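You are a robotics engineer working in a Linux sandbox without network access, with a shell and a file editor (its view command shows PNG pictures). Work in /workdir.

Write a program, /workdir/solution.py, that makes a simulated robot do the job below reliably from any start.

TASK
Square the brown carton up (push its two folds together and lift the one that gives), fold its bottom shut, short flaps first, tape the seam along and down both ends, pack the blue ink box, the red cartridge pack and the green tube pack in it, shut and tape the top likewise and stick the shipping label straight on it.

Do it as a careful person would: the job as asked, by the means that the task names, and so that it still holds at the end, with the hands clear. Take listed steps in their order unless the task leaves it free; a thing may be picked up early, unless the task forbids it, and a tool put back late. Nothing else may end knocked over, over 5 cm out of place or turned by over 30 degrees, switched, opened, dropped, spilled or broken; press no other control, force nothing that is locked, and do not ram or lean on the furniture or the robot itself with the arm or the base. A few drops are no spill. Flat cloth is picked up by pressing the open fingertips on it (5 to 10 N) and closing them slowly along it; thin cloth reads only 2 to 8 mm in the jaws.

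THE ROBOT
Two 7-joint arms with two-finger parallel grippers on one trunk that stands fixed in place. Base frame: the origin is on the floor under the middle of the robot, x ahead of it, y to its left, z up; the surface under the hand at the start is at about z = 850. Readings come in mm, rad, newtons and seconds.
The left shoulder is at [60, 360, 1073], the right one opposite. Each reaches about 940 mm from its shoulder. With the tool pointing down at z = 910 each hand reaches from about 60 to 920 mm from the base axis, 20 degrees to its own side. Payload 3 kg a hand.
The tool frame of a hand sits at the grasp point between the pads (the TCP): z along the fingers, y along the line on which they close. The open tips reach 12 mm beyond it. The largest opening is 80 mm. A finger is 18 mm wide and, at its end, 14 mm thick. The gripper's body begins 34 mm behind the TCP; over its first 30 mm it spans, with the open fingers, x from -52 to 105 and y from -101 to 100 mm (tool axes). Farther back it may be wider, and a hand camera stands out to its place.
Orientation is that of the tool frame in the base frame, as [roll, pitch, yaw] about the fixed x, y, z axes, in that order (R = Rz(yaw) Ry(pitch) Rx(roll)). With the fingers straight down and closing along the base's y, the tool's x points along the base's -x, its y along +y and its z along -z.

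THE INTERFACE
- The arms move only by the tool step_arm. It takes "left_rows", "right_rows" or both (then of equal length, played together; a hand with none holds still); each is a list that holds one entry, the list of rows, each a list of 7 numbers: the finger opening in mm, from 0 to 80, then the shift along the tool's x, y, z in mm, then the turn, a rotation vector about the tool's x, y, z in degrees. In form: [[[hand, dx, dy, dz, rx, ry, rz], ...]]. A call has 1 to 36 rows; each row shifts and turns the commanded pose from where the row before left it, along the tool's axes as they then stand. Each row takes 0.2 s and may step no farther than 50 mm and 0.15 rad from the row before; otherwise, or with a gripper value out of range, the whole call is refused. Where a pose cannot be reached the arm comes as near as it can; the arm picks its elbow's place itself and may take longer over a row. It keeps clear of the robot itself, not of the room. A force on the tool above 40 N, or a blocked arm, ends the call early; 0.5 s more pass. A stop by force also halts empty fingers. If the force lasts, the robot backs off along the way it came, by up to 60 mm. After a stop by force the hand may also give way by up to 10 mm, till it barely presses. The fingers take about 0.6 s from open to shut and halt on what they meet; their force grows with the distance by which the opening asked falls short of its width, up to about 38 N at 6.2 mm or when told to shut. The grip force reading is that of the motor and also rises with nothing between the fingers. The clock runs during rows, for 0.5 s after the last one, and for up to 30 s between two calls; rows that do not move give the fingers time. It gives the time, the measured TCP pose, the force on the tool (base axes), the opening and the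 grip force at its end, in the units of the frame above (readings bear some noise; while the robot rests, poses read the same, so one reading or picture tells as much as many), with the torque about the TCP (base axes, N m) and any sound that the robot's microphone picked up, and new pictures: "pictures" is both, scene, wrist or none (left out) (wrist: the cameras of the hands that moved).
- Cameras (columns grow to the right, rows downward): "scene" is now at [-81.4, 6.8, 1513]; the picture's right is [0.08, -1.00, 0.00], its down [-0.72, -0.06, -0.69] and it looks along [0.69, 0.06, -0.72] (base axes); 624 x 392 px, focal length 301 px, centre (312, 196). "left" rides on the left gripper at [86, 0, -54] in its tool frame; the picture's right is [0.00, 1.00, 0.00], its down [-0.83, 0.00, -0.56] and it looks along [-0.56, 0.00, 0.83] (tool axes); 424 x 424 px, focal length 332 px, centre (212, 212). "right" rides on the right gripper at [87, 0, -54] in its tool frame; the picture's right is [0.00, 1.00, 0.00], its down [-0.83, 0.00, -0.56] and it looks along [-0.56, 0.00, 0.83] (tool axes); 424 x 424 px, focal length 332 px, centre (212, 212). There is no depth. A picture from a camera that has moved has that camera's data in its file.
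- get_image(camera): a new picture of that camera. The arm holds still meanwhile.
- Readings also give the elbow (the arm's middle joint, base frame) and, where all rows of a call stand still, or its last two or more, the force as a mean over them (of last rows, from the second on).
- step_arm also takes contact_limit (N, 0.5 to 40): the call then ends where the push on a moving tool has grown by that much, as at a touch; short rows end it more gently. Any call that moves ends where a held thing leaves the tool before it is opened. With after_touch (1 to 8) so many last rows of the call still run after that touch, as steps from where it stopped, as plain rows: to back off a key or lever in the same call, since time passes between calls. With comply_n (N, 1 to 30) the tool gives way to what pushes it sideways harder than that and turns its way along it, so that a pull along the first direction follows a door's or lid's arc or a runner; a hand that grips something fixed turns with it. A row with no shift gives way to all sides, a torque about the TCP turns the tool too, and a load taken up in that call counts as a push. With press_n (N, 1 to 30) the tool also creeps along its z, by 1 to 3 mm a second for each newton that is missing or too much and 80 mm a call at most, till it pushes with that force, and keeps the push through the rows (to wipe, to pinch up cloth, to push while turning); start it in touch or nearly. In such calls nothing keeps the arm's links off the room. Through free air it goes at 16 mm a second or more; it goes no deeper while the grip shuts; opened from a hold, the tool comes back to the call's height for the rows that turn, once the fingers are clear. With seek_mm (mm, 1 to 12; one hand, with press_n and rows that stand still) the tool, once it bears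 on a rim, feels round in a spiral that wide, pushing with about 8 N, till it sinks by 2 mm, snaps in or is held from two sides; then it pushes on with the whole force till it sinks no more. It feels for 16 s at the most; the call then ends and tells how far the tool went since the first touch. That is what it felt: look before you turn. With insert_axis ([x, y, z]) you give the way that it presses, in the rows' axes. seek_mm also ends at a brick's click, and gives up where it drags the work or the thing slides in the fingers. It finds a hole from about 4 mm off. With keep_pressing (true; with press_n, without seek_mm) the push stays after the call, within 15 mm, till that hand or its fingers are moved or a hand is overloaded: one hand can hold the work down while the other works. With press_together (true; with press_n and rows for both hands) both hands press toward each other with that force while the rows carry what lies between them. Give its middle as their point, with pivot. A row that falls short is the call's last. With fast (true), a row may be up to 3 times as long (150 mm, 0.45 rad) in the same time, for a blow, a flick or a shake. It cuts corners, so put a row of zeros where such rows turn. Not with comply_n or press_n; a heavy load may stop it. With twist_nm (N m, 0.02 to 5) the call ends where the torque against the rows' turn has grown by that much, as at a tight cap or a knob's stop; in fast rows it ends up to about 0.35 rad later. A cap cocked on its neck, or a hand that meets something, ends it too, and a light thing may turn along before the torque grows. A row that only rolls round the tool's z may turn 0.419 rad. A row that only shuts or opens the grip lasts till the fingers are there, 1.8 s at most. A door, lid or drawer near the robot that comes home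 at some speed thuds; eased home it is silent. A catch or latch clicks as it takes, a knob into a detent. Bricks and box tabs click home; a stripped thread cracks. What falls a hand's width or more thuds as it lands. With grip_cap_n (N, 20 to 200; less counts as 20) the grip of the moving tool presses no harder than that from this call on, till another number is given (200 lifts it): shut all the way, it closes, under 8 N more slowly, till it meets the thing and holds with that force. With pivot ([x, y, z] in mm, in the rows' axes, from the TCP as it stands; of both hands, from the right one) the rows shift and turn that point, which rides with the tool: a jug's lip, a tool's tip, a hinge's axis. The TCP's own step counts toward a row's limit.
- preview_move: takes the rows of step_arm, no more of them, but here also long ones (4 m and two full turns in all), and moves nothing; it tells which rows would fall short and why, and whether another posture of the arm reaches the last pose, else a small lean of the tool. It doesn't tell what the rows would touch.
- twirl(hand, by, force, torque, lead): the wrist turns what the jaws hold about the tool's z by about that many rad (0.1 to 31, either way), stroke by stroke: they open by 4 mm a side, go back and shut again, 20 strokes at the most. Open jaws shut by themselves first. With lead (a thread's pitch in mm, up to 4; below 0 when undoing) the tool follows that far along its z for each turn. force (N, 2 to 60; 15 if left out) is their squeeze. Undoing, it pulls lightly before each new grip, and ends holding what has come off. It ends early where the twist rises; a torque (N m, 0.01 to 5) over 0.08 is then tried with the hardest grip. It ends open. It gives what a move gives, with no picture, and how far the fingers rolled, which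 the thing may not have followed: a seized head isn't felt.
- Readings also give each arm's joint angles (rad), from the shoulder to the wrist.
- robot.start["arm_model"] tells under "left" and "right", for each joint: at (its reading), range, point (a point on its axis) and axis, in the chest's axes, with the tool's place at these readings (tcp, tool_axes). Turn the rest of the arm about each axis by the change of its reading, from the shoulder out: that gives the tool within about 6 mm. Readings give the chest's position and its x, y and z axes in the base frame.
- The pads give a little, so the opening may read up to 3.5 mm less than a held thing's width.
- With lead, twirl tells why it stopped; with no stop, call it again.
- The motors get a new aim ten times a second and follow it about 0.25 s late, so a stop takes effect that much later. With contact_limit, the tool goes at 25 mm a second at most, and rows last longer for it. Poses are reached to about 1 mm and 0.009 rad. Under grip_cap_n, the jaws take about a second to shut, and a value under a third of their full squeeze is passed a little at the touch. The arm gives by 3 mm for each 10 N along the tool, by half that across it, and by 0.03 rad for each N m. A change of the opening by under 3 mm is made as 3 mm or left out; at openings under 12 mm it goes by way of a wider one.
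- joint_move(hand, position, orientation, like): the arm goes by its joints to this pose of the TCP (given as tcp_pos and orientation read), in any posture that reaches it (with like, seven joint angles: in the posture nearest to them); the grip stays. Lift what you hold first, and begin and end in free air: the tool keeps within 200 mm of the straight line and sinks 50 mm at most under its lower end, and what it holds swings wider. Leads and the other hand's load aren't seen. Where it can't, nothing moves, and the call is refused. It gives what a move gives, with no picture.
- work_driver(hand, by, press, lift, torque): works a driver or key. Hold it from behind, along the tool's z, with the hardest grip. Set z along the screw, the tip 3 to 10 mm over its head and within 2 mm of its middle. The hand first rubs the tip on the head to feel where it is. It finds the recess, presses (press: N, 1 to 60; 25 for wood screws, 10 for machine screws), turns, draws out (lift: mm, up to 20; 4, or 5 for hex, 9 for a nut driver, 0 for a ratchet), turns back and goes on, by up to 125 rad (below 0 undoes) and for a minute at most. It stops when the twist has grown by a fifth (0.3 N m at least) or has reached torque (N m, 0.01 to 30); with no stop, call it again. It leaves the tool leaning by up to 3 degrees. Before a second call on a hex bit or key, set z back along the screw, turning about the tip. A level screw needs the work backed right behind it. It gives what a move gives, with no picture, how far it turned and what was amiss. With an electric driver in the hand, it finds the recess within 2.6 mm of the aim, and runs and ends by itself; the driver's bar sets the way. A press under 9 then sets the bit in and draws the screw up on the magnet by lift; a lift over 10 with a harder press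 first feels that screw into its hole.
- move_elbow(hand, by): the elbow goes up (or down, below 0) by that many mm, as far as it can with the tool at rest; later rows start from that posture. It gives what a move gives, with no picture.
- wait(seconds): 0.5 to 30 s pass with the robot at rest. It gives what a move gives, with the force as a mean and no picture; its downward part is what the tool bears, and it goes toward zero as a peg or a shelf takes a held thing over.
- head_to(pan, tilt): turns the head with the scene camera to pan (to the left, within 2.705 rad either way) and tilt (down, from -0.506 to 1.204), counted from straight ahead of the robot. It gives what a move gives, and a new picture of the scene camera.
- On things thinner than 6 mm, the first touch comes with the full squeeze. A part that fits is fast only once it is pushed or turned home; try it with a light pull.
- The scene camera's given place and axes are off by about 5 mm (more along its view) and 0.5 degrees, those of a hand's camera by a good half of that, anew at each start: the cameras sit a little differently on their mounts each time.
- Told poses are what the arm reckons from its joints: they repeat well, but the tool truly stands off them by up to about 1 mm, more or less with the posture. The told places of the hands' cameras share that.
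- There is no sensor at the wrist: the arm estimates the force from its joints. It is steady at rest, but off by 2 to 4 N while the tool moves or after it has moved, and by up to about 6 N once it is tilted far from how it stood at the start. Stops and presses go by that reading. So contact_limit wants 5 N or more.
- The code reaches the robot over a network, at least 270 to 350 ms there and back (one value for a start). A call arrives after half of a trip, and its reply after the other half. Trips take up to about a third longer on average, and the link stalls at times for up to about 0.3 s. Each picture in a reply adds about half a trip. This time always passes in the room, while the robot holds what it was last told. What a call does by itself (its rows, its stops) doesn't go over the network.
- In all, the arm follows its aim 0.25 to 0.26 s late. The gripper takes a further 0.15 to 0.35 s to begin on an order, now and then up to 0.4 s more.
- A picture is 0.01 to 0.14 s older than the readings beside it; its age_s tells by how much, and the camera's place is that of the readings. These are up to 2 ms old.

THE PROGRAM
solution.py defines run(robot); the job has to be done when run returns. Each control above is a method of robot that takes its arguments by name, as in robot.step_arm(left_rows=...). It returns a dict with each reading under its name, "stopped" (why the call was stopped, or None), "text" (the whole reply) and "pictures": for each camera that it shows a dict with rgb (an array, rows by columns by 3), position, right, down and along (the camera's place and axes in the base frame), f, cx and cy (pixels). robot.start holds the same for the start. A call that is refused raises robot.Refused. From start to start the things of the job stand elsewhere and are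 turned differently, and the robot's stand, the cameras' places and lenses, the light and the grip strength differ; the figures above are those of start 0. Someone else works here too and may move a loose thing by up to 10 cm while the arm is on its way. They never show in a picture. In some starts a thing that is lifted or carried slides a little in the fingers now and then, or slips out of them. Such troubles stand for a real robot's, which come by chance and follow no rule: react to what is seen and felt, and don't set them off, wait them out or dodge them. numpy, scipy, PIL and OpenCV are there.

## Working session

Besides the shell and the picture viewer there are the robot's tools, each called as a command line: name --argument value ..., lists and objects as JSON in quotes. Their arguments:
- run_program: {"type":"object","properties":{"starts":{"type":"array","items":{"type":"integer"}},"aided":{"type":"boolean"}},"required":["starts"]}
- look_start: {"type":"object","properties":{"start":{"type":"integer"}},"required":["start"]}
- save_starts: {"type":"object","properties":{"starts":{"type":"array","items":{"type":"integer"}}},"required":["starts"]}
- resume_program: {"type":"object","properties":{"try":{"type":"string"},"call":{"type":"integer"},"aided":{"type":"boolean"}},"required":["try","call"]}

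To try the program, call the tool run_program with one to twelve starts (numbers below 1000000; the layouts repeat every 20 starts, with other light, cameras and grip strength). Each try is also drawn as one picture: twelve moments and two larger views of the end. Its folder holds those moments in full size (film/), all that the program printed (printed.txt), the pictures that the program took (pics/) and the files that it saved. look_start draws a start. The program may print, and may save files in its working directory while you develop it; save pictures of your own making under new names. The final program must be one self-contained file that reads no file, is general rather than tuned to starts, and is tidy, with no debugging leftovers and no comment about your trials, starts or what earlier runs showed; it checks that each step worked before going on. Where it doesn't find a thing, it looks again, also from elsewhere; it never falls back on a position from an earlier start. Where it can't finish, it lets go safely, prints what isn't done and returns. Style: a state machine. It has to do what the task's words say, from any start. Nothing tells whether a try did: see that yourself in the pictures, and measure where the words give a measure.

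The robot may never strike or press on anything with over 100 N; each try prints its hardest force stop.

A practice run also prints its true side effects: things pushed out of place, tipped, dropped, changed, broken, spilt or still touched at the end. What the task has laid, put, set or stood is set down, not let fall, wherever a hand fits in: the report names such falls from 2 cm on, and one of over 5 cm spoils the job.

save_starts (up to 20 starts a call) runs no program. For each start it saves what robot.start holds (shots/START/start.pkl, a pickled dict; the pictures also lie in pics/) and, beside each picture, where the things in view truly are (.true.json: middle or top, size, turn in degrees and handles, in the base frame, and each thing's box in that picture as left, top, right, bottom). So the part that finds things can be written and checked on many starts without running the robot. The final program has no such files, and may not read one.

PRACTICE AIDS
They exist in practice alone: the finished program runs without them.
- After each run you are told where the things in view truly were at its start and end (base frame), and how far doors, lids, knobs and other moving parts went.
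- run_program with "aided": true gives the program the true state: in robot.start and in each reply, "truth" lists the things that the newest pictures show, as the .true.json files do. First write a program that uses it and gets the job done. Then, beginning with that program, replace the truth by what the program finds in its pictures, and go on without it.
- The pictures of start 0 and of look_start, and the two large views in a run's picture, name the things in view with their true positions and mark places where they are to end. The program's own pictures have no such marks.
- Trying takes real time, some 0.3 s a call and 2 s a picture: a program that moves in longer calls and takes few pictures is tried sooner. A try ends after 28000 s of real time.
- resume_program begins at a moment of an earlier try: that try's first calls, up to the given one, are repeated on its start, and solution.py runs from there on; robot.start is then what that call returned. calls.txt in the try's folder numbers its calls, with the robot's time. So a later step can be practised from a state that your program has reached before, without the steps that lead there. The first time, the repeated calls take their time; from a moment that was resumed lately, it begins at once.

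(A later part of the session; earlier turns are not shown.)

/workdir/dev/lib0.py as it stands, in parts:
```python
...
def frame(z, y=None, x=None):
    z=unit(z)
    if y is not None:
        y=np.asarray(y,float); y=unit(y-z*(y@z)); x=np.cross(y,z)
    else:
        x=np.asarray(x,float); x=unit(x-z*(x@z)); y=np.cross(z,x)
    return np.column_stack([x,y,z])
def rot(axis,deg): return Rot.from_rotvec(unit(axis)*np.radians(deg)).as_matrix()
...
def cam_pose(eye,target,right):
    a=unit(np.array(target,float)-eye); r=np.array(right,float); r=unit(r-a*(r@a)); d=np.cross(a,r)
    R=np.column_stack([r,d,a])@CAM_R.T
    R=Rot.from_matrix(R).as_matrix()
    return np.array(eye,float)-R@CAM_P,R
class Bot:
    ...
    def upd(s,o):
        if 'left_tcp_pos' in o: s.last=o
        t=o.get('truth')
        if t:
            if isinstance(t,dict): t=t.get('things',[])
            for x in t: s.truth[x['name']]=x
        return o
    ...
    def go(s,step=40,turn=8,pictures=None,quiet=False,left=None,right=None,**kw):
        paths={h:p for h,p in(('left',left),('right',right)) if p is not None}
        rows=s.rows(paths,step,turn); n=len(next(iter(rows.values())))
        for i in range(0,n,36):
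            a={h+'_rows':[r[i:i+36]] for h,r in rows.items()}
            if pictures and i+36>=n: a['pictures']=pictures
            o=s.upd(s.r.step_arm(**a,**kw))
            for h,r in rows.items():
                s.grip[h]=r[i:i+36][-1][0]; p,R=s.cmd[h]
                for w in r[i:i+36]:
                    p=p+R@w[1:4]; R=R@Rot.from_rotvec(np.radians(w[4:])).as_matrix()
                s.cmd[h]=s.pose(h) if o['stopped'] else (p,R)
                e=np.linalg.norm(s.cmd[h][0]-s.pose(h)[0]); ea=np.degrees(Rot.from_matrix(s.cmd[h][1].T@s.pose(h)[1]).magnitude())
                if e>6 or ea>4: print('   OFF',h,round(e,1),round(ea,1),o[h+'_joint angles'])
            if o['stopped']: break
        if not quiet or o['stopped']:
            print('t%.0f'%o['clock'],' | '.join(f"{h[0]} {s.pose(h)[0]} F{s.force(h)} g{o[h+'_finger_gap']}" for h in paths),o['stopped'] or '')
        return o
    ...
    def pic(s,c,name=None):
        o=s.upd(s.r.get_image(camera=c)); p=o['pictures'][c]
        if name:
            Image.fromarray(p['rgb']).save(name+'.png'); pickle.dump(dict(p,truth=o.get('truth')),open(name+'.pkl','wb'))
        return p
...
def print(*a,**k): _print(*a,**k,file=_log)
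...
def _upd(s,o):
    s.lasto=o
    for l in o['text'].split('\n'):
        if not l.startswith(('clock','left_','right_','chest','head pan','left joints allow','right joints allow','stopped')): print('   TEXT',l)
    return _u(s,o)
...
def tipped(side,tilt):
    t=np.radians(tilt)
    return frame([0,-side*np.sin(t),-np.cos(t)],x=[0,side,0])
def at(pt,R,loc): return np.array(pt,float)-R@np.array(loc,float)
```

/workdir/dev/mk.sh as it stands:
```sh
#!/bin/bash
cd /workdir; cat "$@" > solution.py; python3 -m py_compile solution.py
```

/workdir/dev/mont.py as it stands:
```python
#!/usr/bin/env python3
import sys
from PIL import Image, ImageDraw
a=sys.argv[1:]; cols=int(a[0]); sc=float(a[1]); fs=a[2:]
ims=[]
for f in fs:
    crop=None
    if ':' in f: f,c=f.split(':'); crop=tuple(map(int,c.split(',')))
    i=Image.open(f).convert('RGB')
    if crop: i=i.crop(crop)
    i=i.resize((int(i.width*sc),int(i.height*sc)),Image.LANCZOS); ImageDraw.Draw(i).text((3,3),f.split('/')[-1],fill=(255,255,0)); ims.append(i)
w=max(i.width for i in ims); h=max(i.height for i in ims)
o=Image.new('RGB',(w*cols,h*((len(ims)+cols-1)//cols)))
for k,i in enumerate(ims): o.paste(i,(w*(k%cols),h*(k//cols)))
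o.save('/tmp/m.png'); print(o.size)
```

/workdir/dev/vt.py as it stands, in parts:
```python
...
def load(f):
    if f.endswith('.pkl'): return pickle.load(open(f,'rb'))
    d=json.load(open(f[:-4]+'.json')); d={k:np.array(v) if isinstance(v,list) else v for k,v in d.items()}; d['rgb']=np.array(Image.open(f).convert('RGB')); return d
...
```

```bash
cd /workdir/runs/; cd $(ls | tail -1); sed 's/ [a-z]*f=-\?0//g; s/ g60.0//g; s/ bw=[0-9]*//; s/yaw-90.0//; s/None//' log.txt | awk '/^t/{printf "%s",$0;next}{print}' | sed 's/  */ /g'
```

```text
t3 l [ 549.7 159.9 1000.2] F[-1.7 1.7 -0.2] | r [ 550. -254.5 1001. ] F[ 1.5 -0.3 -1.7] --- 0 0 851 852
 TEXT taken
 C[550, 25, 852] tilt0 lw=2 
t7 l [550.5 143.1 863.1] F[0.7 9.4 1.7] | r [ 550.3 -243.5 864.3] F[ 0.4 -9.4 -2.4] TEXT taken
 C[550, 24, 852] tilt0 lw=2 
 OFF left 6.0 0.6 [0.297, 0.307, 0.115, 2.269, -0.079, 0.576, -1.094]
 OFF right 6.5 0.3 [0.176, 0.229, 0.054, 2.386, -0.03, 0.529, -1.318]
t8 l [550.5 143. 863.1] F[ 0. 16.3 2.5] | r [ 550.1 -243.5 864.3] F[ 0.3 -15.9 -1.2] TEXT taken
 C[550, 24, 852] tilt0 lw=2 
 OFF right 6.4 0.3 [0.176, 0.204, 0.056, 2.386, -0.028, 0.557, -1.318]
t11 l [550.6 142.9 863.1] F[-0.5 16.4 3. ] | r [ 550.2 -243.3 875.1] F[ 0.3 -15.7 -0.5] TEXT taken
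 C[550, 24, 855] tilt2 lw=2 
t13 l [550.6 142.6 863.1] F[ 0.2 15.8 2.2] | r [ 550.4 -242.9 889.1] F[ 2.2 -15.2 -0.6] TEXT taken
 C[550, 24, 859] tilt4 lw=2 
t16 l [550.6 143.1 863.1] F[0.6 9.7 1.7] | r [ 550. -243.5 864.1] F[ 1. -10.4 1.2] TEXT taken
 C[550, 24, 852] tilt0 lw=2 
--- 6 6 852.5 853
 TEXT taken
 C[550, 24, 852] tilt0 lw=2 
 TEXT stops so far: 1, the hardest at 40 N
t21 l [549.6 153.3 863.6] F[ 0.9 0.2 -1.4] | r [ 548.8 -253.1 864.3] F[ 1.7 -0.1 -1.6] stopped in row 2 (left hand): the force on the tool passed its limit at 40 N (the readings are from after the stop); the commanded pose is now the measured one TEXT stops so far: 1, the hardest at 40 N
t23 l [550.7 144.8 863.4] F[0.1 8.9 0.3] | r [ 550.3 -244.2 864.9] F[ 1.8 -10. -0.7] TEXT taken
 C[550, 25, 852] tilt0 lw=2 
 TEXT stops so far: 1, the hardest at 40 N
 OFF left 6.3 0.5 [0.223, 0.298, 0.173, 2.297, 0.087, 0.52, -1.255]
 OFF right 6.2 0.4 [0.113, 0.223, 0.105, 2.402, 0.155, 0.501, -1.492]
t24 l [550.7 144.5 863.4] F[-0.3 15.6 0.9] | r [ 550.4 -244.3 865. ] F[ 1.6 -16.1 -1.2] TEXT taken
 C[550, 25, 852] tilt0 lw=2 
 TEXT stops so far: 1, the hardest at 40 N
 OFF left 6.4 0.5 [0.225, 0.298, 0.173, 2.297, 0.087, 0.52, -1.255]
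t27 l [550.7 144.6 863.4] F[-0.2 15.8 0.9] | r [ 550.8 -244. 876.8] F[ 1.2 -16.1 -1.4] TEXT taken
 C[551, 25, 855] tilt2 lw=2 
 TEXT stops so far: 1, the hardest at 40 N
 OFF left 6.2 0.5 [0.225, 0.298, 0.173, 2.297, 0.087, 0.52, -1.255]
t29 l [550.7 144.4 863.4] F[-0.4 15.7 1.3] | r [ 550.9 -243.3 890. ] F[ 0.5 -13.9 -2.6] TEXT taken
 C[551, 25, 859] tilt4 lw=2 
 TEXT stops so far: 1, the hardest at 40 N
t32 l [550.6 144.4 863.4] F[-0.4 11. 0.5] | r [ 550.2 -244.4 865.3] F[ 2.4 -11.5 -1.5] TEXT taken
 C[550, 24, 852] tilt0 lw=2 
 TEXT stops so far: 1, the hardest at 40 N
--- 0 6 851 858.7
 TEXT taken
 C[550, 25, 852] tilt0 lw=2 
 TEXT stops so far: 1, the hardest at 40 N
 TEXT stops so far: 1, the hardest at 40 N
t38 l [550.6 143.7 862.6] F[ 0.2 11.4 0.7] | r [ 549.9 -244. 871. ] F[ 2.1 -11. -1.7] TEXT taken
 C[550, 25, 852] tilt0 lw=2 
 TEXT stops so far: 1, the hardest at 40 N
 OFF left 6.5 0.5 [0.283, 0.307, 0.129, 2.267, -0.077, 0.578, -1.096]
t40 l [550.6 143.5 862.7] F[ 0. 18.1 1.6] | r [ 550.2 -244. 871.1] F[ 1.8 -18.7 -1.6] TEXT taken
 C[550, 25, 852] tilt0 lw=2 
 TEXT stops so far: 1, the hardest at 40 N
 OFF left 6.1 0.5 [0.283, 0.309, 0.129, 2.267, -0.077, 0.578, -1.096]
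t42 l [550.7 143.1 862.7] F[ 0.4 17.1 1. ] | r [ 550.7 -243.7 883.2] F[ 0.7 -16.6 -0.6] TEXT taken
 C[550, 24, 852] tilt0 lw=7 
 TEXT stops so far: 1, the hardest at 40 N
t45 l [550.4 142.5 862.8] F[ 0.5 15.2 0.9] | r [ 550.5 -242.5 896.5] F[ 1.1 -14.2 -1.3] TEXT taken
 C[550, 23, 852] tilt0 lw=12 
 TEXT stops so far: 1, the hardest at 40 N
t48 l [550.6 143.7 862.8] F[ 0.3 11.3 0.8] | r [ 550.3 -244.2 871.5] F[ -0.1 -11.1 -2.4] TEXT taken
 C[550, 25, 852] tilt0 lw=2 
 TEXT stops so far: 1, the hardest at 40 N
--- 6 6 853.3 858.7
 TEXT taken
 C[550, 25, 852] tilt0 lw=2 
 TEXT stops so far: 1, the hardest at 40 N
 TEXT stops so far: 1, the hardest at 40 N
t54 l [550.5 144.9 864. ] F[-1.3 11.6 1.2] | r [ 550.1 -244.5 871.4] F[ 2.4 -10. 0.2] TEXT taken
 C[550, 25, 852] tilt0 lw=2 
 TEXT stops so far: 1, the hardest at 40 N
 OFF left 6.7 0.7 [0.218, 0.297, 0.18, 2.299, 0.07, 0.52, -1.237]
 OFF right 6.2 0.2 [0.099, 0.208, 0.119, 2.4, 0.152, 0.518, -1.489]
t56 l [550.8 144.9 864. ] F[-1.6 18.6 2. ] | r [ 550.3 -244.1 871.5] F[ 2.3 -17.8 0. ] TEXT taken
 C[550, 25, 852] tilt0 lw=2 
 TEXT stops so far: 1, the hardest at 40 N
 OFF left 6.5 0.7 [0.218, 0.298, 0.18, 2.297, 0.07, 0.52, -1.237]
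t58 l [550.8 144.6 864. ] F[-1.1 17.7 2.1] | r [ 550.2 -243.3 883.5] F[ 0.7 -16.9 -1.7] TEXT taken
 C[550, 25, 852] tilt0 lw=6 
 TEXT stops so far: 1, the hardest at 40 N
t60 l [550.8 143.3 864.1] F[-0.9 15.3 1.3] | r [ 550.5 -242.3 897. ] F[ 1. -13.5 -1.6] TEXT taken
 C[550, 23, 852] tilt0 lw=12 
 TEXT stops so far: 1, the hardest at 40 N
t63 l [551.1 144.4 864.2] F[-0.3 11.7 2.9] | r [ 550.6 -244.5 871.8] F[ 1.3 -11.3 -1.3] TEXT taken
 C[550, 24, 852] tilt0 lw=2 
 TEXT stops so far: 1, the hardest at 40 N
--- 6 6 855 860.5
 TEXT taken
 C[550, 25, 852] tilt0 lw=2 
 TEXT stops so far: 1, the hardest at 40 N
 TEXT stops so far: 1, the hardest at 40 N
t70 l [550.8 144.4 865.3] F[-0.2 8.6 0.4] | r [ 550.4 -244.3 872.9] F[ 1.2 -9.8 -3. ] TEXT taken
 C[550, 25, 852] tilt0 lw=2 
 TEXT stops so far: 1, the hardest at 40 N
 OFF left 6.4 0.7 [0.213, 0.295, 0.185, 2.297, 0.068, 0.522, -1.237]
t71 l [551.1 144.5 865.3] F[-0.6 16.3 1.2] | r [ 550.6 -243.9 872.9] F[ 0.9 -17.4 -3.1] TEXT taken
 C[550, 25, 852] tilt0 lw=2 
 TEXT stops so far: 1, the hardest at 40 N
 OFF left 6.3 0.7 [0.213, 0.295, 0.185, 2.297, 0.066, 0.522, -1.236]
t74 l [551.2 144.3 865.2] F[-0.4 15.9 0.9] | r [ 550.6 -243.8 884.9] F[ 1.6 -16.9 -1.3] TEXT taken
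 C[550, 25, 855] tilt2 lw=2 
 TEXT stops so far: 1, the hardest at 40 N
 OFF left 6.1 0.7 [0.213, 0.295, 0.185, 2.297, 0.066, 0.522, -1.236]
t76 l [551.1 144.2 865.2] F[-0.3 15.4 0.8] | r [ 550.7 -243.1 898.4] F[ 0.9 -15.9 -0.3] TEXT taken
 C[550, 25, 859] tilt4 lw=2 
 TEXT stops so far: 1, the hardest at 40 N
t79 l [551.3 144.5 865.1] F[-0.4 10.3 0. ] | r [ 550.2 -244.2 873.6] F[ 2. -12.8 -1.6] TEXT taken
 C[550, 25, 852] tilt0 lw=2 
 TEXT stops so far: 1, the hardest at 40 N
--- 6 6 852 857
 TEXT taken
 C[550, 24, 852] tilt0 lw=2 
 TEXT stops so far: 1, the hardest at 40 N
 TEXT stops so far: 2, the hardest at 40 N
t85 l [550.8 149.3 863. ] F[0.6 0.5 0.5] | r [ 550. -248.1 870.1] F[ 1.4 -0.2 -1.1] stopped in row 3 (left hand): the force on the tool passed its limit at 40 N (the readings are from after the stop); the commanded pose is now the measured one TEXT taken
 C[550, 24, 852] tilt0 lw=2 
 TEXT stops so far: 2, the hardest at 40 N
 OFF left 6.5 0.3 [0.202, 0.3, 0.194, 2.3, 0.075, 0.513, -1.248]
 OFF right 6.1 0.2 [0.089, 0.216, 0.127, 2.4, 0.147, 0.511, -1.485]
t87 l [550.9 144.6 863.3] F[-0.1 17. 1.3] | r [ 550.6 -244.2 868.6] F[ 0.2 -16.4 1.9] TEXT taken
 C[550, 25, 852] tilt0 lw=2 
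 TEXT stops so far: 2, the hardest at 40 N
 OFF right 6.2 0.3 [0.087, 0.19, 0.129, 2.396, 0.145, 0.541, -1.482]
t89 l [551. 144.1 863.2] F[-0.3 14.4 1.5] | r [ 551. -244.3 880. ] F[ 1. -14. -0.1] TEXT taken
 C[550, 24, 852] tilt0 lw=6 
 TEXT stops so far: 2, the hardest at 40 N
t91 l [551.2 143.7 863.2] F[-0.3 12.9 1.2] | r [ 551.1 -242.7 893.1] F[ 1.6 -11.6 -0.4] TEXT taken
 C[550, 24, 852] tilt0 lw=12 
 TEXT stops so far: 2, the hardest at 40 N
t95 l [551.3 144.7 863.2] F[-0.1 9.1 0.5] | r [ 550.5 -244.6 868.4] F[ -0.6 -10. -0.2] TEXT taken
 C[550, 25, 852] tilt0 lw=2 
 TEXT stops so far: 2, the hardest at 40 N
```

```bash
cd /workdir && sed -i "s/'right joints allow','stopped'/'right joints allow','stop','taken'/; s/if e>6 or ea>4/if e>9 or ea>4/" dev/lib0.py && cat > dev/e3.py <<'EOF'
def run(robot):
    b=Bot(robot)
    RL=tipped(1,3); RR=tipped(-1,5); loc=[-9,0,12]
    b.go(left=[([550,160,1000],RL,60),(at([550,145,860],RL,loc),)],right=[([550,-255,1000],RR,60),(at([550,-245,860],RR,loc),)])
    b.go(left=[(at([550,140,852.7],RL,loc),),(at([550,128,852.7],RL,loc),)],right=[(at([550,-240,857.5],RR,loc),),(at([550,-228,857.5],RR,loc),)],step=3)
    def cfg(a,psi,tl,tr,sq=2):
        hy=-85; hz=853.5
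        L=[550,hy+220*np.cos(np.radians(psi))-sq,hz-0.8+220*np.sin(np.radians(psi))]
        t=np.radians(a-psi)
        Rr=[550,hy-150*np.cos(t)+sq,hz-1+150*np.sin(t)]
        if psi: L[2]+=5; Rr[2]+=5
        RL=tipped(1,tl); RR=tipped(-1,tr)
        b.go(left=[(at(L,RL,loc),RL)],right=[(at(Rr,RR,loc),RR)],step=5,turn=3); b.st('a%d_%d'%(b.n,a)); b.n+=1
    for c in [(8,0,3,5,7),(20,0,3,5,5),(35,8,10,10),(50,15,25,20),(70,25,40,35),(90,34,55,45),(110,40,60,50),(125,42,65,50),(110,40,60,50),(100,37,58,48),(90,34,55,45),(80,25,45,45),(70,15,35,45),(60,8,25,45),(50,3,20,40),(35,3,20,30)]:
        cfg(*c)
    b.go(left=[([550,200,950],)],right=[([550,-300,1050],)]); b.st('end')
EOF
cat > dev/lg.sh <<'EOF'
#!/bin/bash
cd /workdir/runs; cd $(ls -t | head -1); pwd
sed 's/ [a-z]*f=-\?0\b//g; s/ bw=[0-9]*//; s/None//' log.txt | sed 's/  */ /g; s/\[ /[/g'
EOF
cat > dev/mm.sh <<'EOF'
#!/bin/bash
# mm.sh cols scale crop names...
cd /workdir/runs; cd $(ls -t | head -1); c=$1; s=$2; cr=$3; shift 3
a=""; for n in "$@"; do for f in $(ls -v $n*.png); do if [ "$cr" = "-" ]; then a="$a $f"; else a="$a $f:$cr"; fi; done; done
../../dev/mont.py $c $s $a
EOF
chmod +x dev/*.sh; dev/mk.sh dev/lib0.py dev/e3.py
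```

```text
(no output)
```

run_program --starts '[3]' --aided true

```text
start 3: the program ran to its end; ended at 52 s after 36 calls; force stops 0; side effects: none; picture: runs/008_start3/film.png
truly, at the start (base frame, mm): brown carton middle [550.0, 25.0, 852.0], turned -90.0 degrees; blue ink box middle [702.0, 375.0, 872.0], turned -84.0 degrees; brown carton inside top [503.0, 25.0, 928.0], turned -90.0 degrees; red cartridge pack middle [567.0, 374.0, 867.0], turned -171.0 degrees; green tube pack middle [716.0, 210.0, 863.0], turned -143.0 degrees; shipping label middle [575.0, -490.0, 925.0], turned -90.0 degrees; brown carton back top flap middle [641.0, -125.0, 861.0], turned to 0.0 degrees (shut 90.0, open 0.0); brown carton back wall middle [550.0, -125.0, 861.0], turned to 178.0 degrees (shut 90.0, open 0.0); red tape gun middle [569.0, -351.0, 879.0], turned 10.0 degrees; brown carton back bottom flap middle [459.0, -125.0, 861.0], turned to 0.0 degrees (shut 90.0, open 0.0); brown carton front top flap middle [641.0, 25.0, 852.0], turned to 0.0 degrees (shut 90.0, open 0.0); brown carton left top flap middle [637.0, 60.0, 858.0], turned to 0.0 degrees (shut 90.0, open 0.0); carton leaflet middle [919.0, -20.0, 983.0], turned -90.0 degrees; brown carton left wall middle [550.0, 60.0, 858.0], turned to 2.0 degrees (shut 90.0, open 0.0); brown carton front bottom flap middle [459.0, 25.0, 852.0], turned to 0.0 degrees (shut 90.0, open 0.0); label feeder middle [601.0, -490.0, 887.0], turned -90.0 degrees
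truly, at the end (base frame, mm): brown carton middle [551.0, 24.0, 852.0], turned -90.0 degrees; blue ink box middle [702.0, 375.0, 872.0], turned -84.0 degrees; brown carton inside top [504.0, 24.0, 928.0], turned -90.0 degrees; red cartridge pack middle [567.0, 374.0, 867.0], turned -171.0 degrees; green tube pack middle [716.0, 210.0, 863.0], turned -143.0 degrees; shipping label middle [575.0, -490.0, 925.0], turned -90.0 degrees; brown carton left wall middle [551.0, 82.0, 908.0], turned to 44.8 degrees (shut 90.0, open 0.0); brown carton left bottom flap middle [463.0, 82.0, 908.0], turned to 0.0 degrees (shut 90.0, open 0.0); brown carton left top flap middle [638.0, 82.0, 908.0], turned to 0.0 degrees (shut 90.0, open 0.0); red tape gun middle [569.0, -351.0, 879.0], turned 10.0 degrees; brown carton right wall middle [550.0, -141.0, 905.0], turned to 44.8 degrees (shut 90.0, open 0.0); brown carton front bottom flap middle [459.0, 24.0, 852.0], turned to -0.0 degrees (shut 90.0, open 0.0); brown carton front top flap middle [642.0, 24.0, 852.0], turned to 0.0 degrees (shut 90.0, open 0.0); brown carton right top flap middle [638.0, -141.0, 905.0], turned to -0.0 degrees (shut 90.0, open 0.0); brown carton right bottom flap middle [463.0, -140.0, 905.0], turned to -0.0 degrees (shut 90.0, open 0.0); brown carton back wall middle [550.0, -82.0, 961.0], turned to 135.2 degrees (shut 90.0, open 0.0)
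truly, parts that move: brown carton back top flap turns from 90 (shut) to 0 (open) degrees: 0 at the start, 0 to 0 on the way, 0 at the end; brown carton back wall turns from 90 (shut) to 0 (open) degrees: 178 at the start, 53 to 178 on the way, 135.2 at the end; brown carton back bottom flap turns from 90 (shut) to 0 (open) degrees: 0 at the start, 0 to 0 on the way, 0 at the end; brown carton front top flap turns from 90 (shut) to 0 (open) degrees: 0 at the start, 0 to 0 on the way, 0 at the end; brown carton left top flap turns from 90 (shut) to 0 (open) degrees: 0 at the start, 0 to 0 on the way, 0 at the end; brown carton left wall turns from 90 (shut) to 0 (open) degrees: 2 at the start, 2 to 127 on the way, 44.8 at the end; brown carton front bottom flap turns from 90 (shut) to 0 (open) degrees: 0 at the start, 0 to 0 on the way, -0 at the end; brown carton left bottom flap turns from 90 (shut) to 0 (open) degrees: 0 at the start, 0 to 0 on the way, 0 at the end
```

```bash
cd /workdir; dev/lg.sh; dev/mm.sh 4 1.3 170,50,450,260 a4_ a5_ a7_ a9_ a10_ a12_ a14_ end
```

```text
/workdir/runs/008_start3
t4 l [549.5 154.3 871.8] F[0.5 -0.2 0.5] g60.0 | r [549.5 -255.1 871. ] F[0.8 -1.7 -1.2] g60.0 
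t6 l [550.5 143.9 864.1] F[0.9 14.4 1.3] g60.0 | r [550.2 -244.1 868.6] F[1.4 -17. -1.5] g60.0 
t8 l [550.4 144.5 864.2] F[1. 16. 1.2] g60.0 | r [550.6 -243.2 883.8] F[2.4 -18.2 -2.4] g60.0 
 a0_8 C[551, 25, 856] yaw-90.0 tilt2 lw=2 
t11 l [550.4 146.4 864.3] F[1.3 16. 1.1] g60.0 | r [550.4 -238.1 915.4] F[-0.2 -20. 1.9] g60.0 
 a1_20 C[550, 28, 866] yaw-90.0 tilt7 lw=2 
t14 l [550.7 143.3 898. ] F[0.3 4.2 -2.3] g60.0 | r [550. -228.3 936. ] F[0.7 -4.7 -3.2] g60.0 
 a2_35 C[550, 24, 870] yaw-90.0 tilt9 lw=36 
t16 l [550.5 139.6 921.6] F[0.6 2.8 -3.3] g60.0 | r [550.1 -219.4 951.8] F[1.8 -3.2 -1.4] g60.0 
 a3_50 C[551, 21, 883] yaw-90.0 tilt15 lw=51 rw=51 
t19 l [550.4 128. 954. ] F[-0.6 2.1 -3.8] g60.0 | r [550.3 -203.7 968.4] F[2.3 -1.7 -1.2] g60.0 
 a4_70 C[550, 14, 902] yaw-90.0 tilt25 lw=71 rw=71 
t22 l [550. 110.7 980.5] F[-0.1 1.1 -4.7] g60.0 | r [550.1 -182.4 983.9] F[2.3 -2.9 -1.5] g60.0 
 a5_90 C[550, 6, 916] yaw-90.0 tilt35 lw=91 rw=91 
t25 l [549.9 97. 997.6] F[0. 1.5 -5.1] g60.0 | r [549.7 -150. 999.1] F[1.9 -2.6 -2.7] g60.0 
 a6_110 C[550, -1, 925] yaw-90.0 tilt41 lw=112 rw=112 
t28 l [549.9 91.9 1001.8] F[0.2 1.8 -5.2] g60.0 | r [549.9 -117. 1006.7] F[0.7 -3.1 -3.4] g60.0 
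 a7_125 C[550, -3, 928] yaw-90.0 tilt43 lw=127 rw=127 
t31 l [550.6 96.1 997.2] F[0. 1.8 -4.1] g60.0 | r [549.6 -149.1 998.8] F[1.5 -0.3 -3.3] g60.0 
 a8_110 C[550, -2, 925] yaw-90.0 tilt41 lw=112 rw=112 
t33 l [549.7 103.6 988.7] F[-1.1 0.6 -4.3] g60.0 | r [549.9 -166.5 992.1] F[2.6 -1.6 -1.9] g60.0 
 a9_100 C[549, 2, 920] yaw-90.0 tilt38 lw=102 rw=102 
t35 l [550.3 110.7 980. ] F[-2.5 0.8 -3.3] g60.0 | r [549.6 -181.9 983.2] F[1. -1.3 -1.8] g60.0 
 a10_90 C[550, 7, 915] yaw-90.0 tilt35 lw=92 rw=92 
t38 l [549.8 127.3 952.8] F[-1.3 -0.4 -3.4] g60.0 | r [549.6 -184. 982.1] F[0.1 -0.1 -1.1] g60.0 
 a11_80 C[550, 14, 900] yaw-90.0 tilt26 lw=82 rw=82 
t41 l [550.1 140. 919.2] F[-0.7 -0.1 -2.1] g60.0 | r [549.7 -184. 982.2] F[0.6 0.4 -1.4] g60.0 
 a12_70 C[550, 19, 882] yaw-90.0 tilt16 lw=73 rw=73 
t44 l [550.5 144.5 895.2] F[0.7 0.7 -0.9] g60.0 | r [549.8 -190.7 977.6] F[2. -2. -0.9] g60.0 
 a13_60 C[550, 21, 868] yaw-90.0 tilt9 lw=63 rw=63 
t46 l [550.4 145.6 877.4] F[0.5 0.7 -1.3] g60.0 | r [549.8 -200.7 970.4] F[1.5 -1.7 -1.3] g60.0 
 a14_50 C[551, 22, 859] yaw-90.0 tilt4 lw=53 rw=53 
t49 l [550.3 145.4 877.5] F[0.6 0.2 -1. ] g60.0 | r [550. -224.7 942.2] F[2.4 -2.3 0. ] g60.0 
 a15_35 C[551, 23, 863] yaw-90.0 tilt6 lw=39 
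t51 l [550.3 200.8 949.8] F[0.1 -0.6 -1.2] g60.0 | r [549.7 -300.6 1049.5] F[2.2 0.5 -2. ] g60.0 
 end C[551, 24, 852] yaw-90.0 tilt0 lw=45 
(1456, 546)
```

View /tmp/m.png

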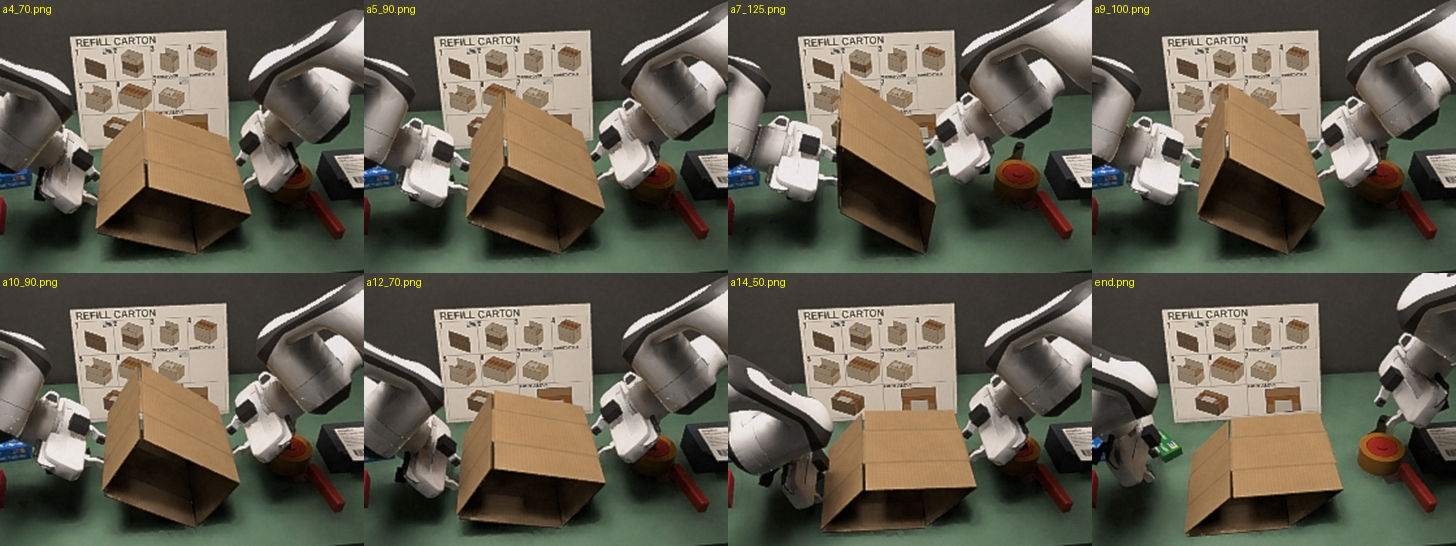

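```bash
cd /workdir
cat > dev/kin.py <<'EOF'
import numpy as np, pickle
from scipy.spatial.transform import Rotation as Rot
M=pickle.load(open('/workdir/shots/3/start.pkl','rb'))['arm_model']; CH=np.array([0,0,1073.])
def rod(a,t):
    K=np.array([[0,-a[2],a[1]],[a[2],0,-a[0]],[-a[1],a[0],0]]); return np.eye(3)+np.sin(t)*K+(1-np.cos(t))*K@K
def fk(h,q):
    m=M[h]; R=np.eye(3); t=np.zeros(3); P=[];A=[]
    for i in range(7):
        a=np.array(m['axis'][i]); a=a/np.linalg.norm(a); p=np.array(m['point'][i])
        P.append(R@p+t+CH); A.append(R@a)
        Q=rod(a,q[i]-m['at'][i]); t=t+R@(p-Q@p); R=R@Q
    return R@m['tcp']+t+CH,R@np.array(m['tool_axes']).T,np.array(P),np.array(A)
def ik(h,p,R,q,it=40,ns=0.0):
    rg=np.array(M[h]['range']); q=np.array(q,float)
    for k in range(it):
        tp,tR,P,A=fk(h,q); e=np.r_[(p-tp)/300,Rot.from_matrix(R@tR.T).as_rotvec()]
        if np.linalg.norm(e)<1e-4: break
        J=np.r_[np.cross(A,tp-P).T/300,A.T]
        w=np.clip(np.minimum(q-rg[:,0],rg[:,1]-q)/.4,.05,1)
        d=w*(J.T@np.linalg.solve((J*w)@J.T+1e-3*np.eye(6),e)); d*=min(1,.3/np.abs(d).max())
        q=np.clip(q+d,rg[:,0],rg[:,1])
    return q,np.linalg.norm(e)
EOF
cat > dev/e5.py <<'EOF'
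def run(robot):
    b=Bot(robot)
    a=np.radians(10); u=np.array([np.cos(a),np.sin(a),0]); v=np.array([-u[1],u[0],0]); O=np.array([480,-384,879.]); G=np.column_stack([u,v,[0,0,1]])
    R=frame([0,0,-1],y=v); p=O+50*u+[0,0,2]
    b.go(right=[(p+[0,0,120],R,60),(p,R)],left=[([560,0,950],tipped(1,20),60),([560,0,880],)])
    b.go(right=[(None,None,0)]); o=b.go(right=[(p+[0,0,60],)],step=10); b.pic('right','g0')
    o=b.upd(robot.wait(seconds=1)); print(o['right_force'],o['right_wrist_torque'],o['right_gripper_force'],b.truth['red tape gun'])
    b.go(left=[([560,0,872],)],step=2)
    roller=R.T@(O+235*u-33*v-p); RG=G.T@R
    def gp(x,z,n,y=-120):
        Gn=rot([0,1,0],n)@np.column_stack([[0,0,-1],[1,0,0],[0,-1,0]]); Rt=Gn@RG
        return at([x,y,z],Rt,roller),Rt
    b.go(right=[([500,-350,1150],)])
    b.go(right=[([500,-250,1150],gp(0,0,-30)[1]),gp(640,900,-30)])
    def rep(n):
        o=b.last; print('   ',n,o['right_wrist_torque'],o['right_joint angles']); b.pic('left',n); print('   ',{k:t['centre'] for k,t in b.truth.items() if 'tape' in k})
    rep('t0')
    for i,(x,z,n) in enumerate([(640,878,-30),(640,874,-30),(640,870,-30),(620,870,-30),(560,870,-30),(520,870,0),(520,870,35),(520,870,50),(520,870,60),(520,900,60),(500,930,30)]):
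        x0=b.cmd['right']; 
        if i==0: prev=(640,900,-30)
        k=max(1,int(abs(n-prev[2])/4))
        b.go(right=[gp(*(np.array(prev)+(np.array([x,z,n])-prev)*(j+1)/k)) for j in range(k)],step=5); prev=(x,z,n); rep('t%d'%(i+1))
    b.st('s')
EOF
dev/mk.sh dev/lib0.py dev/e5.py
```

```text
(no output)
```

run_program --starts '[3]' --aided true

```text
start 3: the program ran to its end; ended at 58 s after 32 calls; force stops 2, the hardest at 47 N; side effects: ord gun is still touched; picture: runs/009_start3/film.png
truly, at the start (base frame, mm): brown carton middle [550.0, 25.0, 852.0], turned -90.0 degrees; blue ink box middle [702.0, 375.0, 872.0], turned -84.0 degrees; brown carton inside top [503.0, 25.0, 928.0], turned -90.0 degrees; red cartridge pack middle [567.0, 374.0, 867.0], turned -171.0 degrees; green tube pack middle [716.0, 210.0, 863.0], turned -143.0 degrees; shipping label middle [575.0, -490.0, 925.0], turned -90.0 degrees; brown carton back top flap middle [641.0, -125.0, 861.0], turned to 0.0 degrees (shut 90.0, open 0.0); brown carton back wall middle [550.0, -125.0, 861.0], turned to 178.0 degrees (shut 90.0, open 0.0); red tape gun middle [569.0, -351.0, 879.0], turned 10.0 degrees; brown carton back bottom flap middle [459.0, -125.0, 861.0], turned to 0.0 degrees (shut 90.0, open 0.0); brown carton front top flap middle [641.0, 25.0, 852.0], turned to 0.0 degrees (shut 90.0, open 0.0); brown carton left top flap middle [637.0, 60.0, 858.0], turned to 0.0 degrees (shut 90.0, open 0.0); carton leaflet middle [919.0, -20.0, 983.0], turned -90.0 degrees; brown carton left wall middle [550.0, 60.0, 858.0], turned to 2.0 degrees (shut 90.0, open 0.0); brown carton front bottom flap middle [459.0, 25.0, 852.0], turned to 0.0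 degrees (shut 90.0, open 0.0); label feeder middle [601.0, -490.0, 887.0], turned -90.0 degrees
truly, at the end (base frame, mm): blue ink box middle [702.0, 375.0, 872.0], turned -84.0 degrees; red cartridge pack middle [567.0, 374.0, 867.0], turned -171.0 degrees; green tube pack middle [716.0, 210.0, 863.0], turned -143.0 degrees; shipping label middle [575.0, -490.0, 925.0], turned -90.0 degrees; brown carton left wall middle [551.0, 60.0, 858.0], turned to 2.0 degrees (shut 90.0, open 0.0); red tape gun middle [615.0, -110.0, 1025.0], turned 179.0 degrees; brown carton front top flap middle [642.0, 25.0, 852.0], turned to 0.1 degrees (shut 90.0, open 0.0); brown carton left top flap middle [638.0, 60.0, 858.0], turned to 0.0 degrees (shut 90.0, open 0.0); brown carton front bottom flap middle [460.0, 25.0, 852.0], turned to 0.1 degrees (shut 90.0, open 0.0); brown carton left bottom flap middle [463.0, 60.0, 858.0], turned to 0.0 degrees (shut 90.0, open 0.0); brown carton back wall middle [551.0, -125.0, 861.0], turned to 178.0 degrees (shut 90.0, open 0.0); brown carton back top flap middle [642.0, -125.0, 861.0], turned to 0.4 degrees (shut 90.0, open 0.0); brown carton back bottom flap middle [459.0, -125.0, 861.0], turned to 0.0 degrees (shut 90.0, open 0.0); carton leaflet middle [919.0, -20.0, 983.0], turned -90.0 degrees; label feeder middle [601.0, -490.0, 887.0], turned -90.0 degrees
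truly, parts that move: brown carton back top flap turns from 90 (shut) to 0 (open) degrees: 0 at the start, 0 to 0.7 on the way, 0.4 at the end; brown carton back wall turns from 90 (shut) to 0 (open) degrees: 178 at the start, 178 to 178 on the way, 178 at the end; brown carton back bottom flap turns from 90 (shut) to 0 (open) degrees: 0 at the start, 0 to 0 on the way, 0 at the end; brown carton front top flap turns from 90 (shut) to 0 (open) degrees: 0 at the start, 0 to 0.1 on the way, 0.1 at the end; brown carton left top flap turns from 90 (shut) to 0 (open) degrees: 0 at the start, 0 to 0 on the way, 0 at the end; brown carton left wall turns from 90 (shut) to 0 (open) degrees: 2 at the start, 2 to 2 on the way, 2 at the end; brown carton front bottom flap turns from 90 (shut) to 0 (open) degrees: 0 at the start, 0 to 0.1 on the way, 0.1 at the end; brown carton left bottom flap turns from 90 (shut) to 0 (open) degrees: 0 at the start, 0 to 0 on the way, 0 at the end
```

```bash
cd /workdir; dev/lg.sh; dev/mm.sh 4 0.9 - t
```

```text
/workdir/runs/009_start3
t4 l [559.6 -0.8 885.2] F[0. -0.5 -1.4] g60.0 | r [529.8 -376. 891.2] F[1.9 0.3 -1.4] g60.0 stopped in row 15 (right hand): the force on the tool passed its limit at 40 N (the readings are from after the stop); the commanded pose is now the measured one
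t6 r [529.4 -375.8 891.5] F[1. -0.3 -2. ] g21.9 
t8 r [528. -374.8 940.9] F[1.9 -1.1 -5.9] g21.9 
[1.9, -1.0, -5.9] [0.09, 0.43, -0.12] 41.0 {'name': 'red tape gun', 'centre': [568.0, -351.0, 928.0], 'size': [307.0, 125.0, 58.0], 'yaw': 10.0, 'tilt': 0, 'foot_top_z': [898.0, 958.0], 'handles': [[479.0, -384.0, 929.0]]}
t12 l [560.8 0.7 876.3] F[-2.6 0.9 7.7] g60.3 
t14 r [499.3 -350.8 1150.8] F[0.3 -0.7 -4.6] g21.9 
t19 r [574.4 -121.9 1077. ] F[2.8 0.1 -5.8] g21.9 
 t0 [0.14, 0.51, -0.03] [0.18, 0.182, -0.119, 2.224, 1.632, 1.55, 0.215]
 {'red tape gun': [612.0, -110.0, 1048.0]}
t22 r [574.5 -122.3 1055.5] F[4.1 0.2 -6.5] g21.9 
 t1 [0.28, 0.48, 0.19] [0.176, 0.223, -0.117, 2.22, 1.632, 1.555, 0.182]
 {'red tape gun': [612.0, -111.0, 1027.0]}
t23 r [574.3 -122.3 1052.3] F[3.2 -0.5 -5.3] g21.9 
 t2 [0.2, 0.44, 0.03] [0.176, 0.229, -0.117, 2.222, 1.634, 1.555, 0.175]
 {'red tape gun': [612.0, -111.0, 1023.0]}
t25 r [573.9 -122.2 1050.4] F[2.7 -0.3 0.8] g21.9 
 t3 [0.33, 0.15, 0.04] [0.176, 0.234, -0.115, 2.222, 1.635, 1.557, 0.157]
 {'red tape gun': [612.0, -110.0, 1022.0]}
t27 r [554.8 -121.7 1050. ] F[2.7 -0.2 0.9] g21.9 
 t4 [0.29, -0.03, -0.14] [0.178, 0.187, -0.112, 2.286, 1.635, 1.55, 0.131]
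 {'red tape gun': [593.0, -110.0, 1022.0]}
t31 r [495.2 -122.4 1050.1] F[2.7 -1.4 0.1] g21.9 
 t5 [0.43, -0.12, -0.21] [0.182, 0.042, -0.103, 2.478, 1.635, 1.532, 0.08]
 {'red tape gun': [534.0, -111.0, 1022.0]}
t35 r [551.7 -121.5 1059.4] F[2.9 0.4 5.5] g21.9 
 t6 [0.3, 0.56, -0.18] [0.169, 0.161, -0.101, 2.299, 1.634, 1.546, 0.684]
 {'red tape gun': [570.0, -110.0, 1016.0]}
t42 r [651.4 -121.1 1004.6] F[2.5 -0.2 -1.2] g21.9 
 t7 [0.25, 0.84, -0.08] [0.168, 0.51, -0.126, 1.93, 1.649, 1.588, 1.335]
 {'red tape gun': [641.0, -110.0, 959.0]}
 OFF right 22.7 1.4 [0.141, 0.637, -0.11, 1.78, 1.662, 1.606, 1.609]
t45 r [686. -123. 986.1] F[9.4 -4.2 37.9] g21.9 
 t8 [0.63, 1.4, 0.03] [0.141, 0.637, -0.11, 1.78, 1.662, 1.606, 1.609]
 {'red tape gun': [664.0, -111.0, 946.0]}
t47 r [688.8 -122.7 987.2] F[4.1 -0.2 2.1] g21.6 stopped in row 2 (right hand): the force on the tool passed its limit at 47 N (the readings are from after the stop); the commanded pose is now the measured one
 t9 [0.28, 0.46, 0.14] [0.134, 0.639, -0.103, 1.773, 1.66, 1.602, 1.62]
 {'red tape gun': [667.0, -111.0, 946.0]}
t50 r [697.3 -121.2 971.7] F[2.8 -1.5 19.7] g23.1 
 t10 [0.68, 1.34, -0.04] [0.129, 0.689, -0.093, 1.728, 1.662, 1.593, 1.799]
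 {'red tape gun': [665.0, -109.0, 938.0]}
t57 r [621.6 -122.1 1071.3] F[3.8 0.3 -7. ] g21.9 
 t11 [0.34, 0.18, -0.05] [0.145, 0.305, -0.091, 2.061, 1.63, 1.553, 1.309]
 {'red tape gun': [615.0, -110.0, 1025.0]}
 s lw=2 rw=2 
(1524, 1143)
```

View /tmp/m.png

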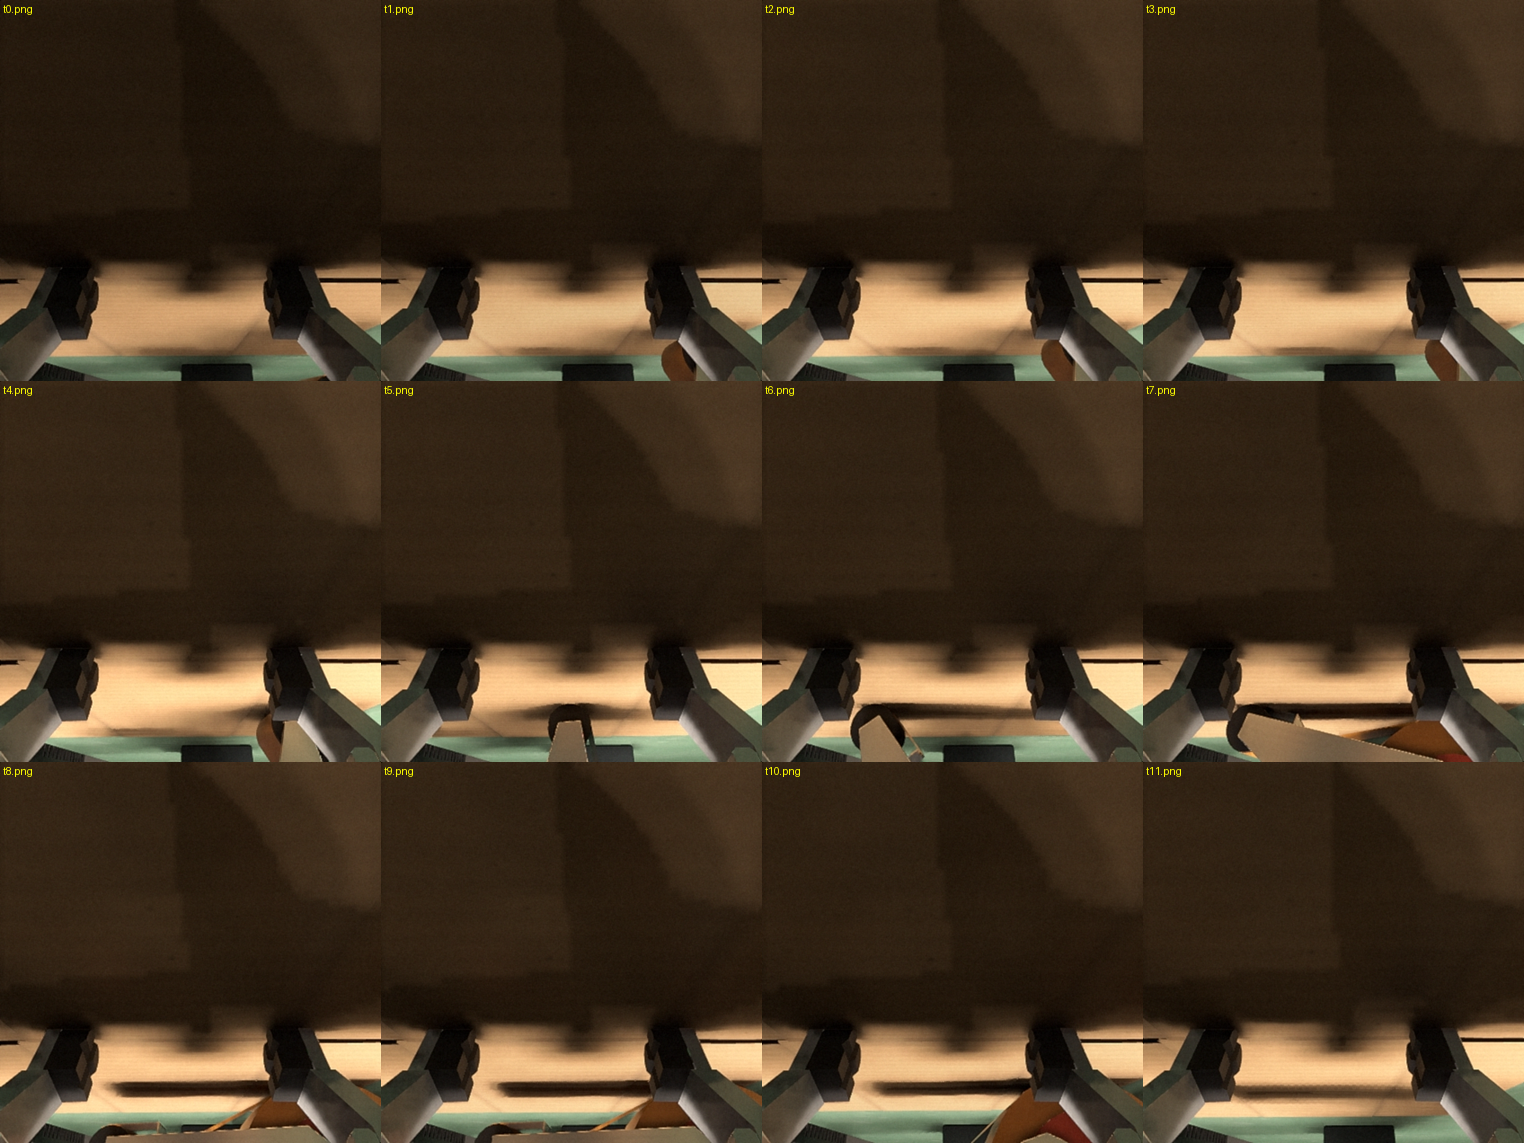

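```bash
cd /workdir; cat > dev/e6.py <<'EOF'
def run(robot):
    b=Bot(robot)
    b.go(left=[([560,60,950],)])
    p,R=cam_pose(np.array([540,90,960.]),[540,-120,890],[1,0,0]); b.go(left=[(p,R,80)]); b.pic('left','v0')
    b.go(right=[(b.cmd['right'][0]+[0,-60,60],)])
    p,R=cam_pose(np.array([570,-20,1030.]),[570,-120,860],[1,0,0]); b.go(left=[(p,R,80)]); b.pic('left','v1'); print(b.lasto['truth'])
EOF
dev/mk.sh dev/lib0.py dev/e6.py; cd runs/009_start3; ../../dev/mont.py 2 2 t6.png:0,320,424,424 t7.png:0,320,424,424 t8.png:0,320,424,424 t10.png:0,320,424,424; cp /tmp/m.png /tmp/m2.png
```

```text
(1696, 416)
```

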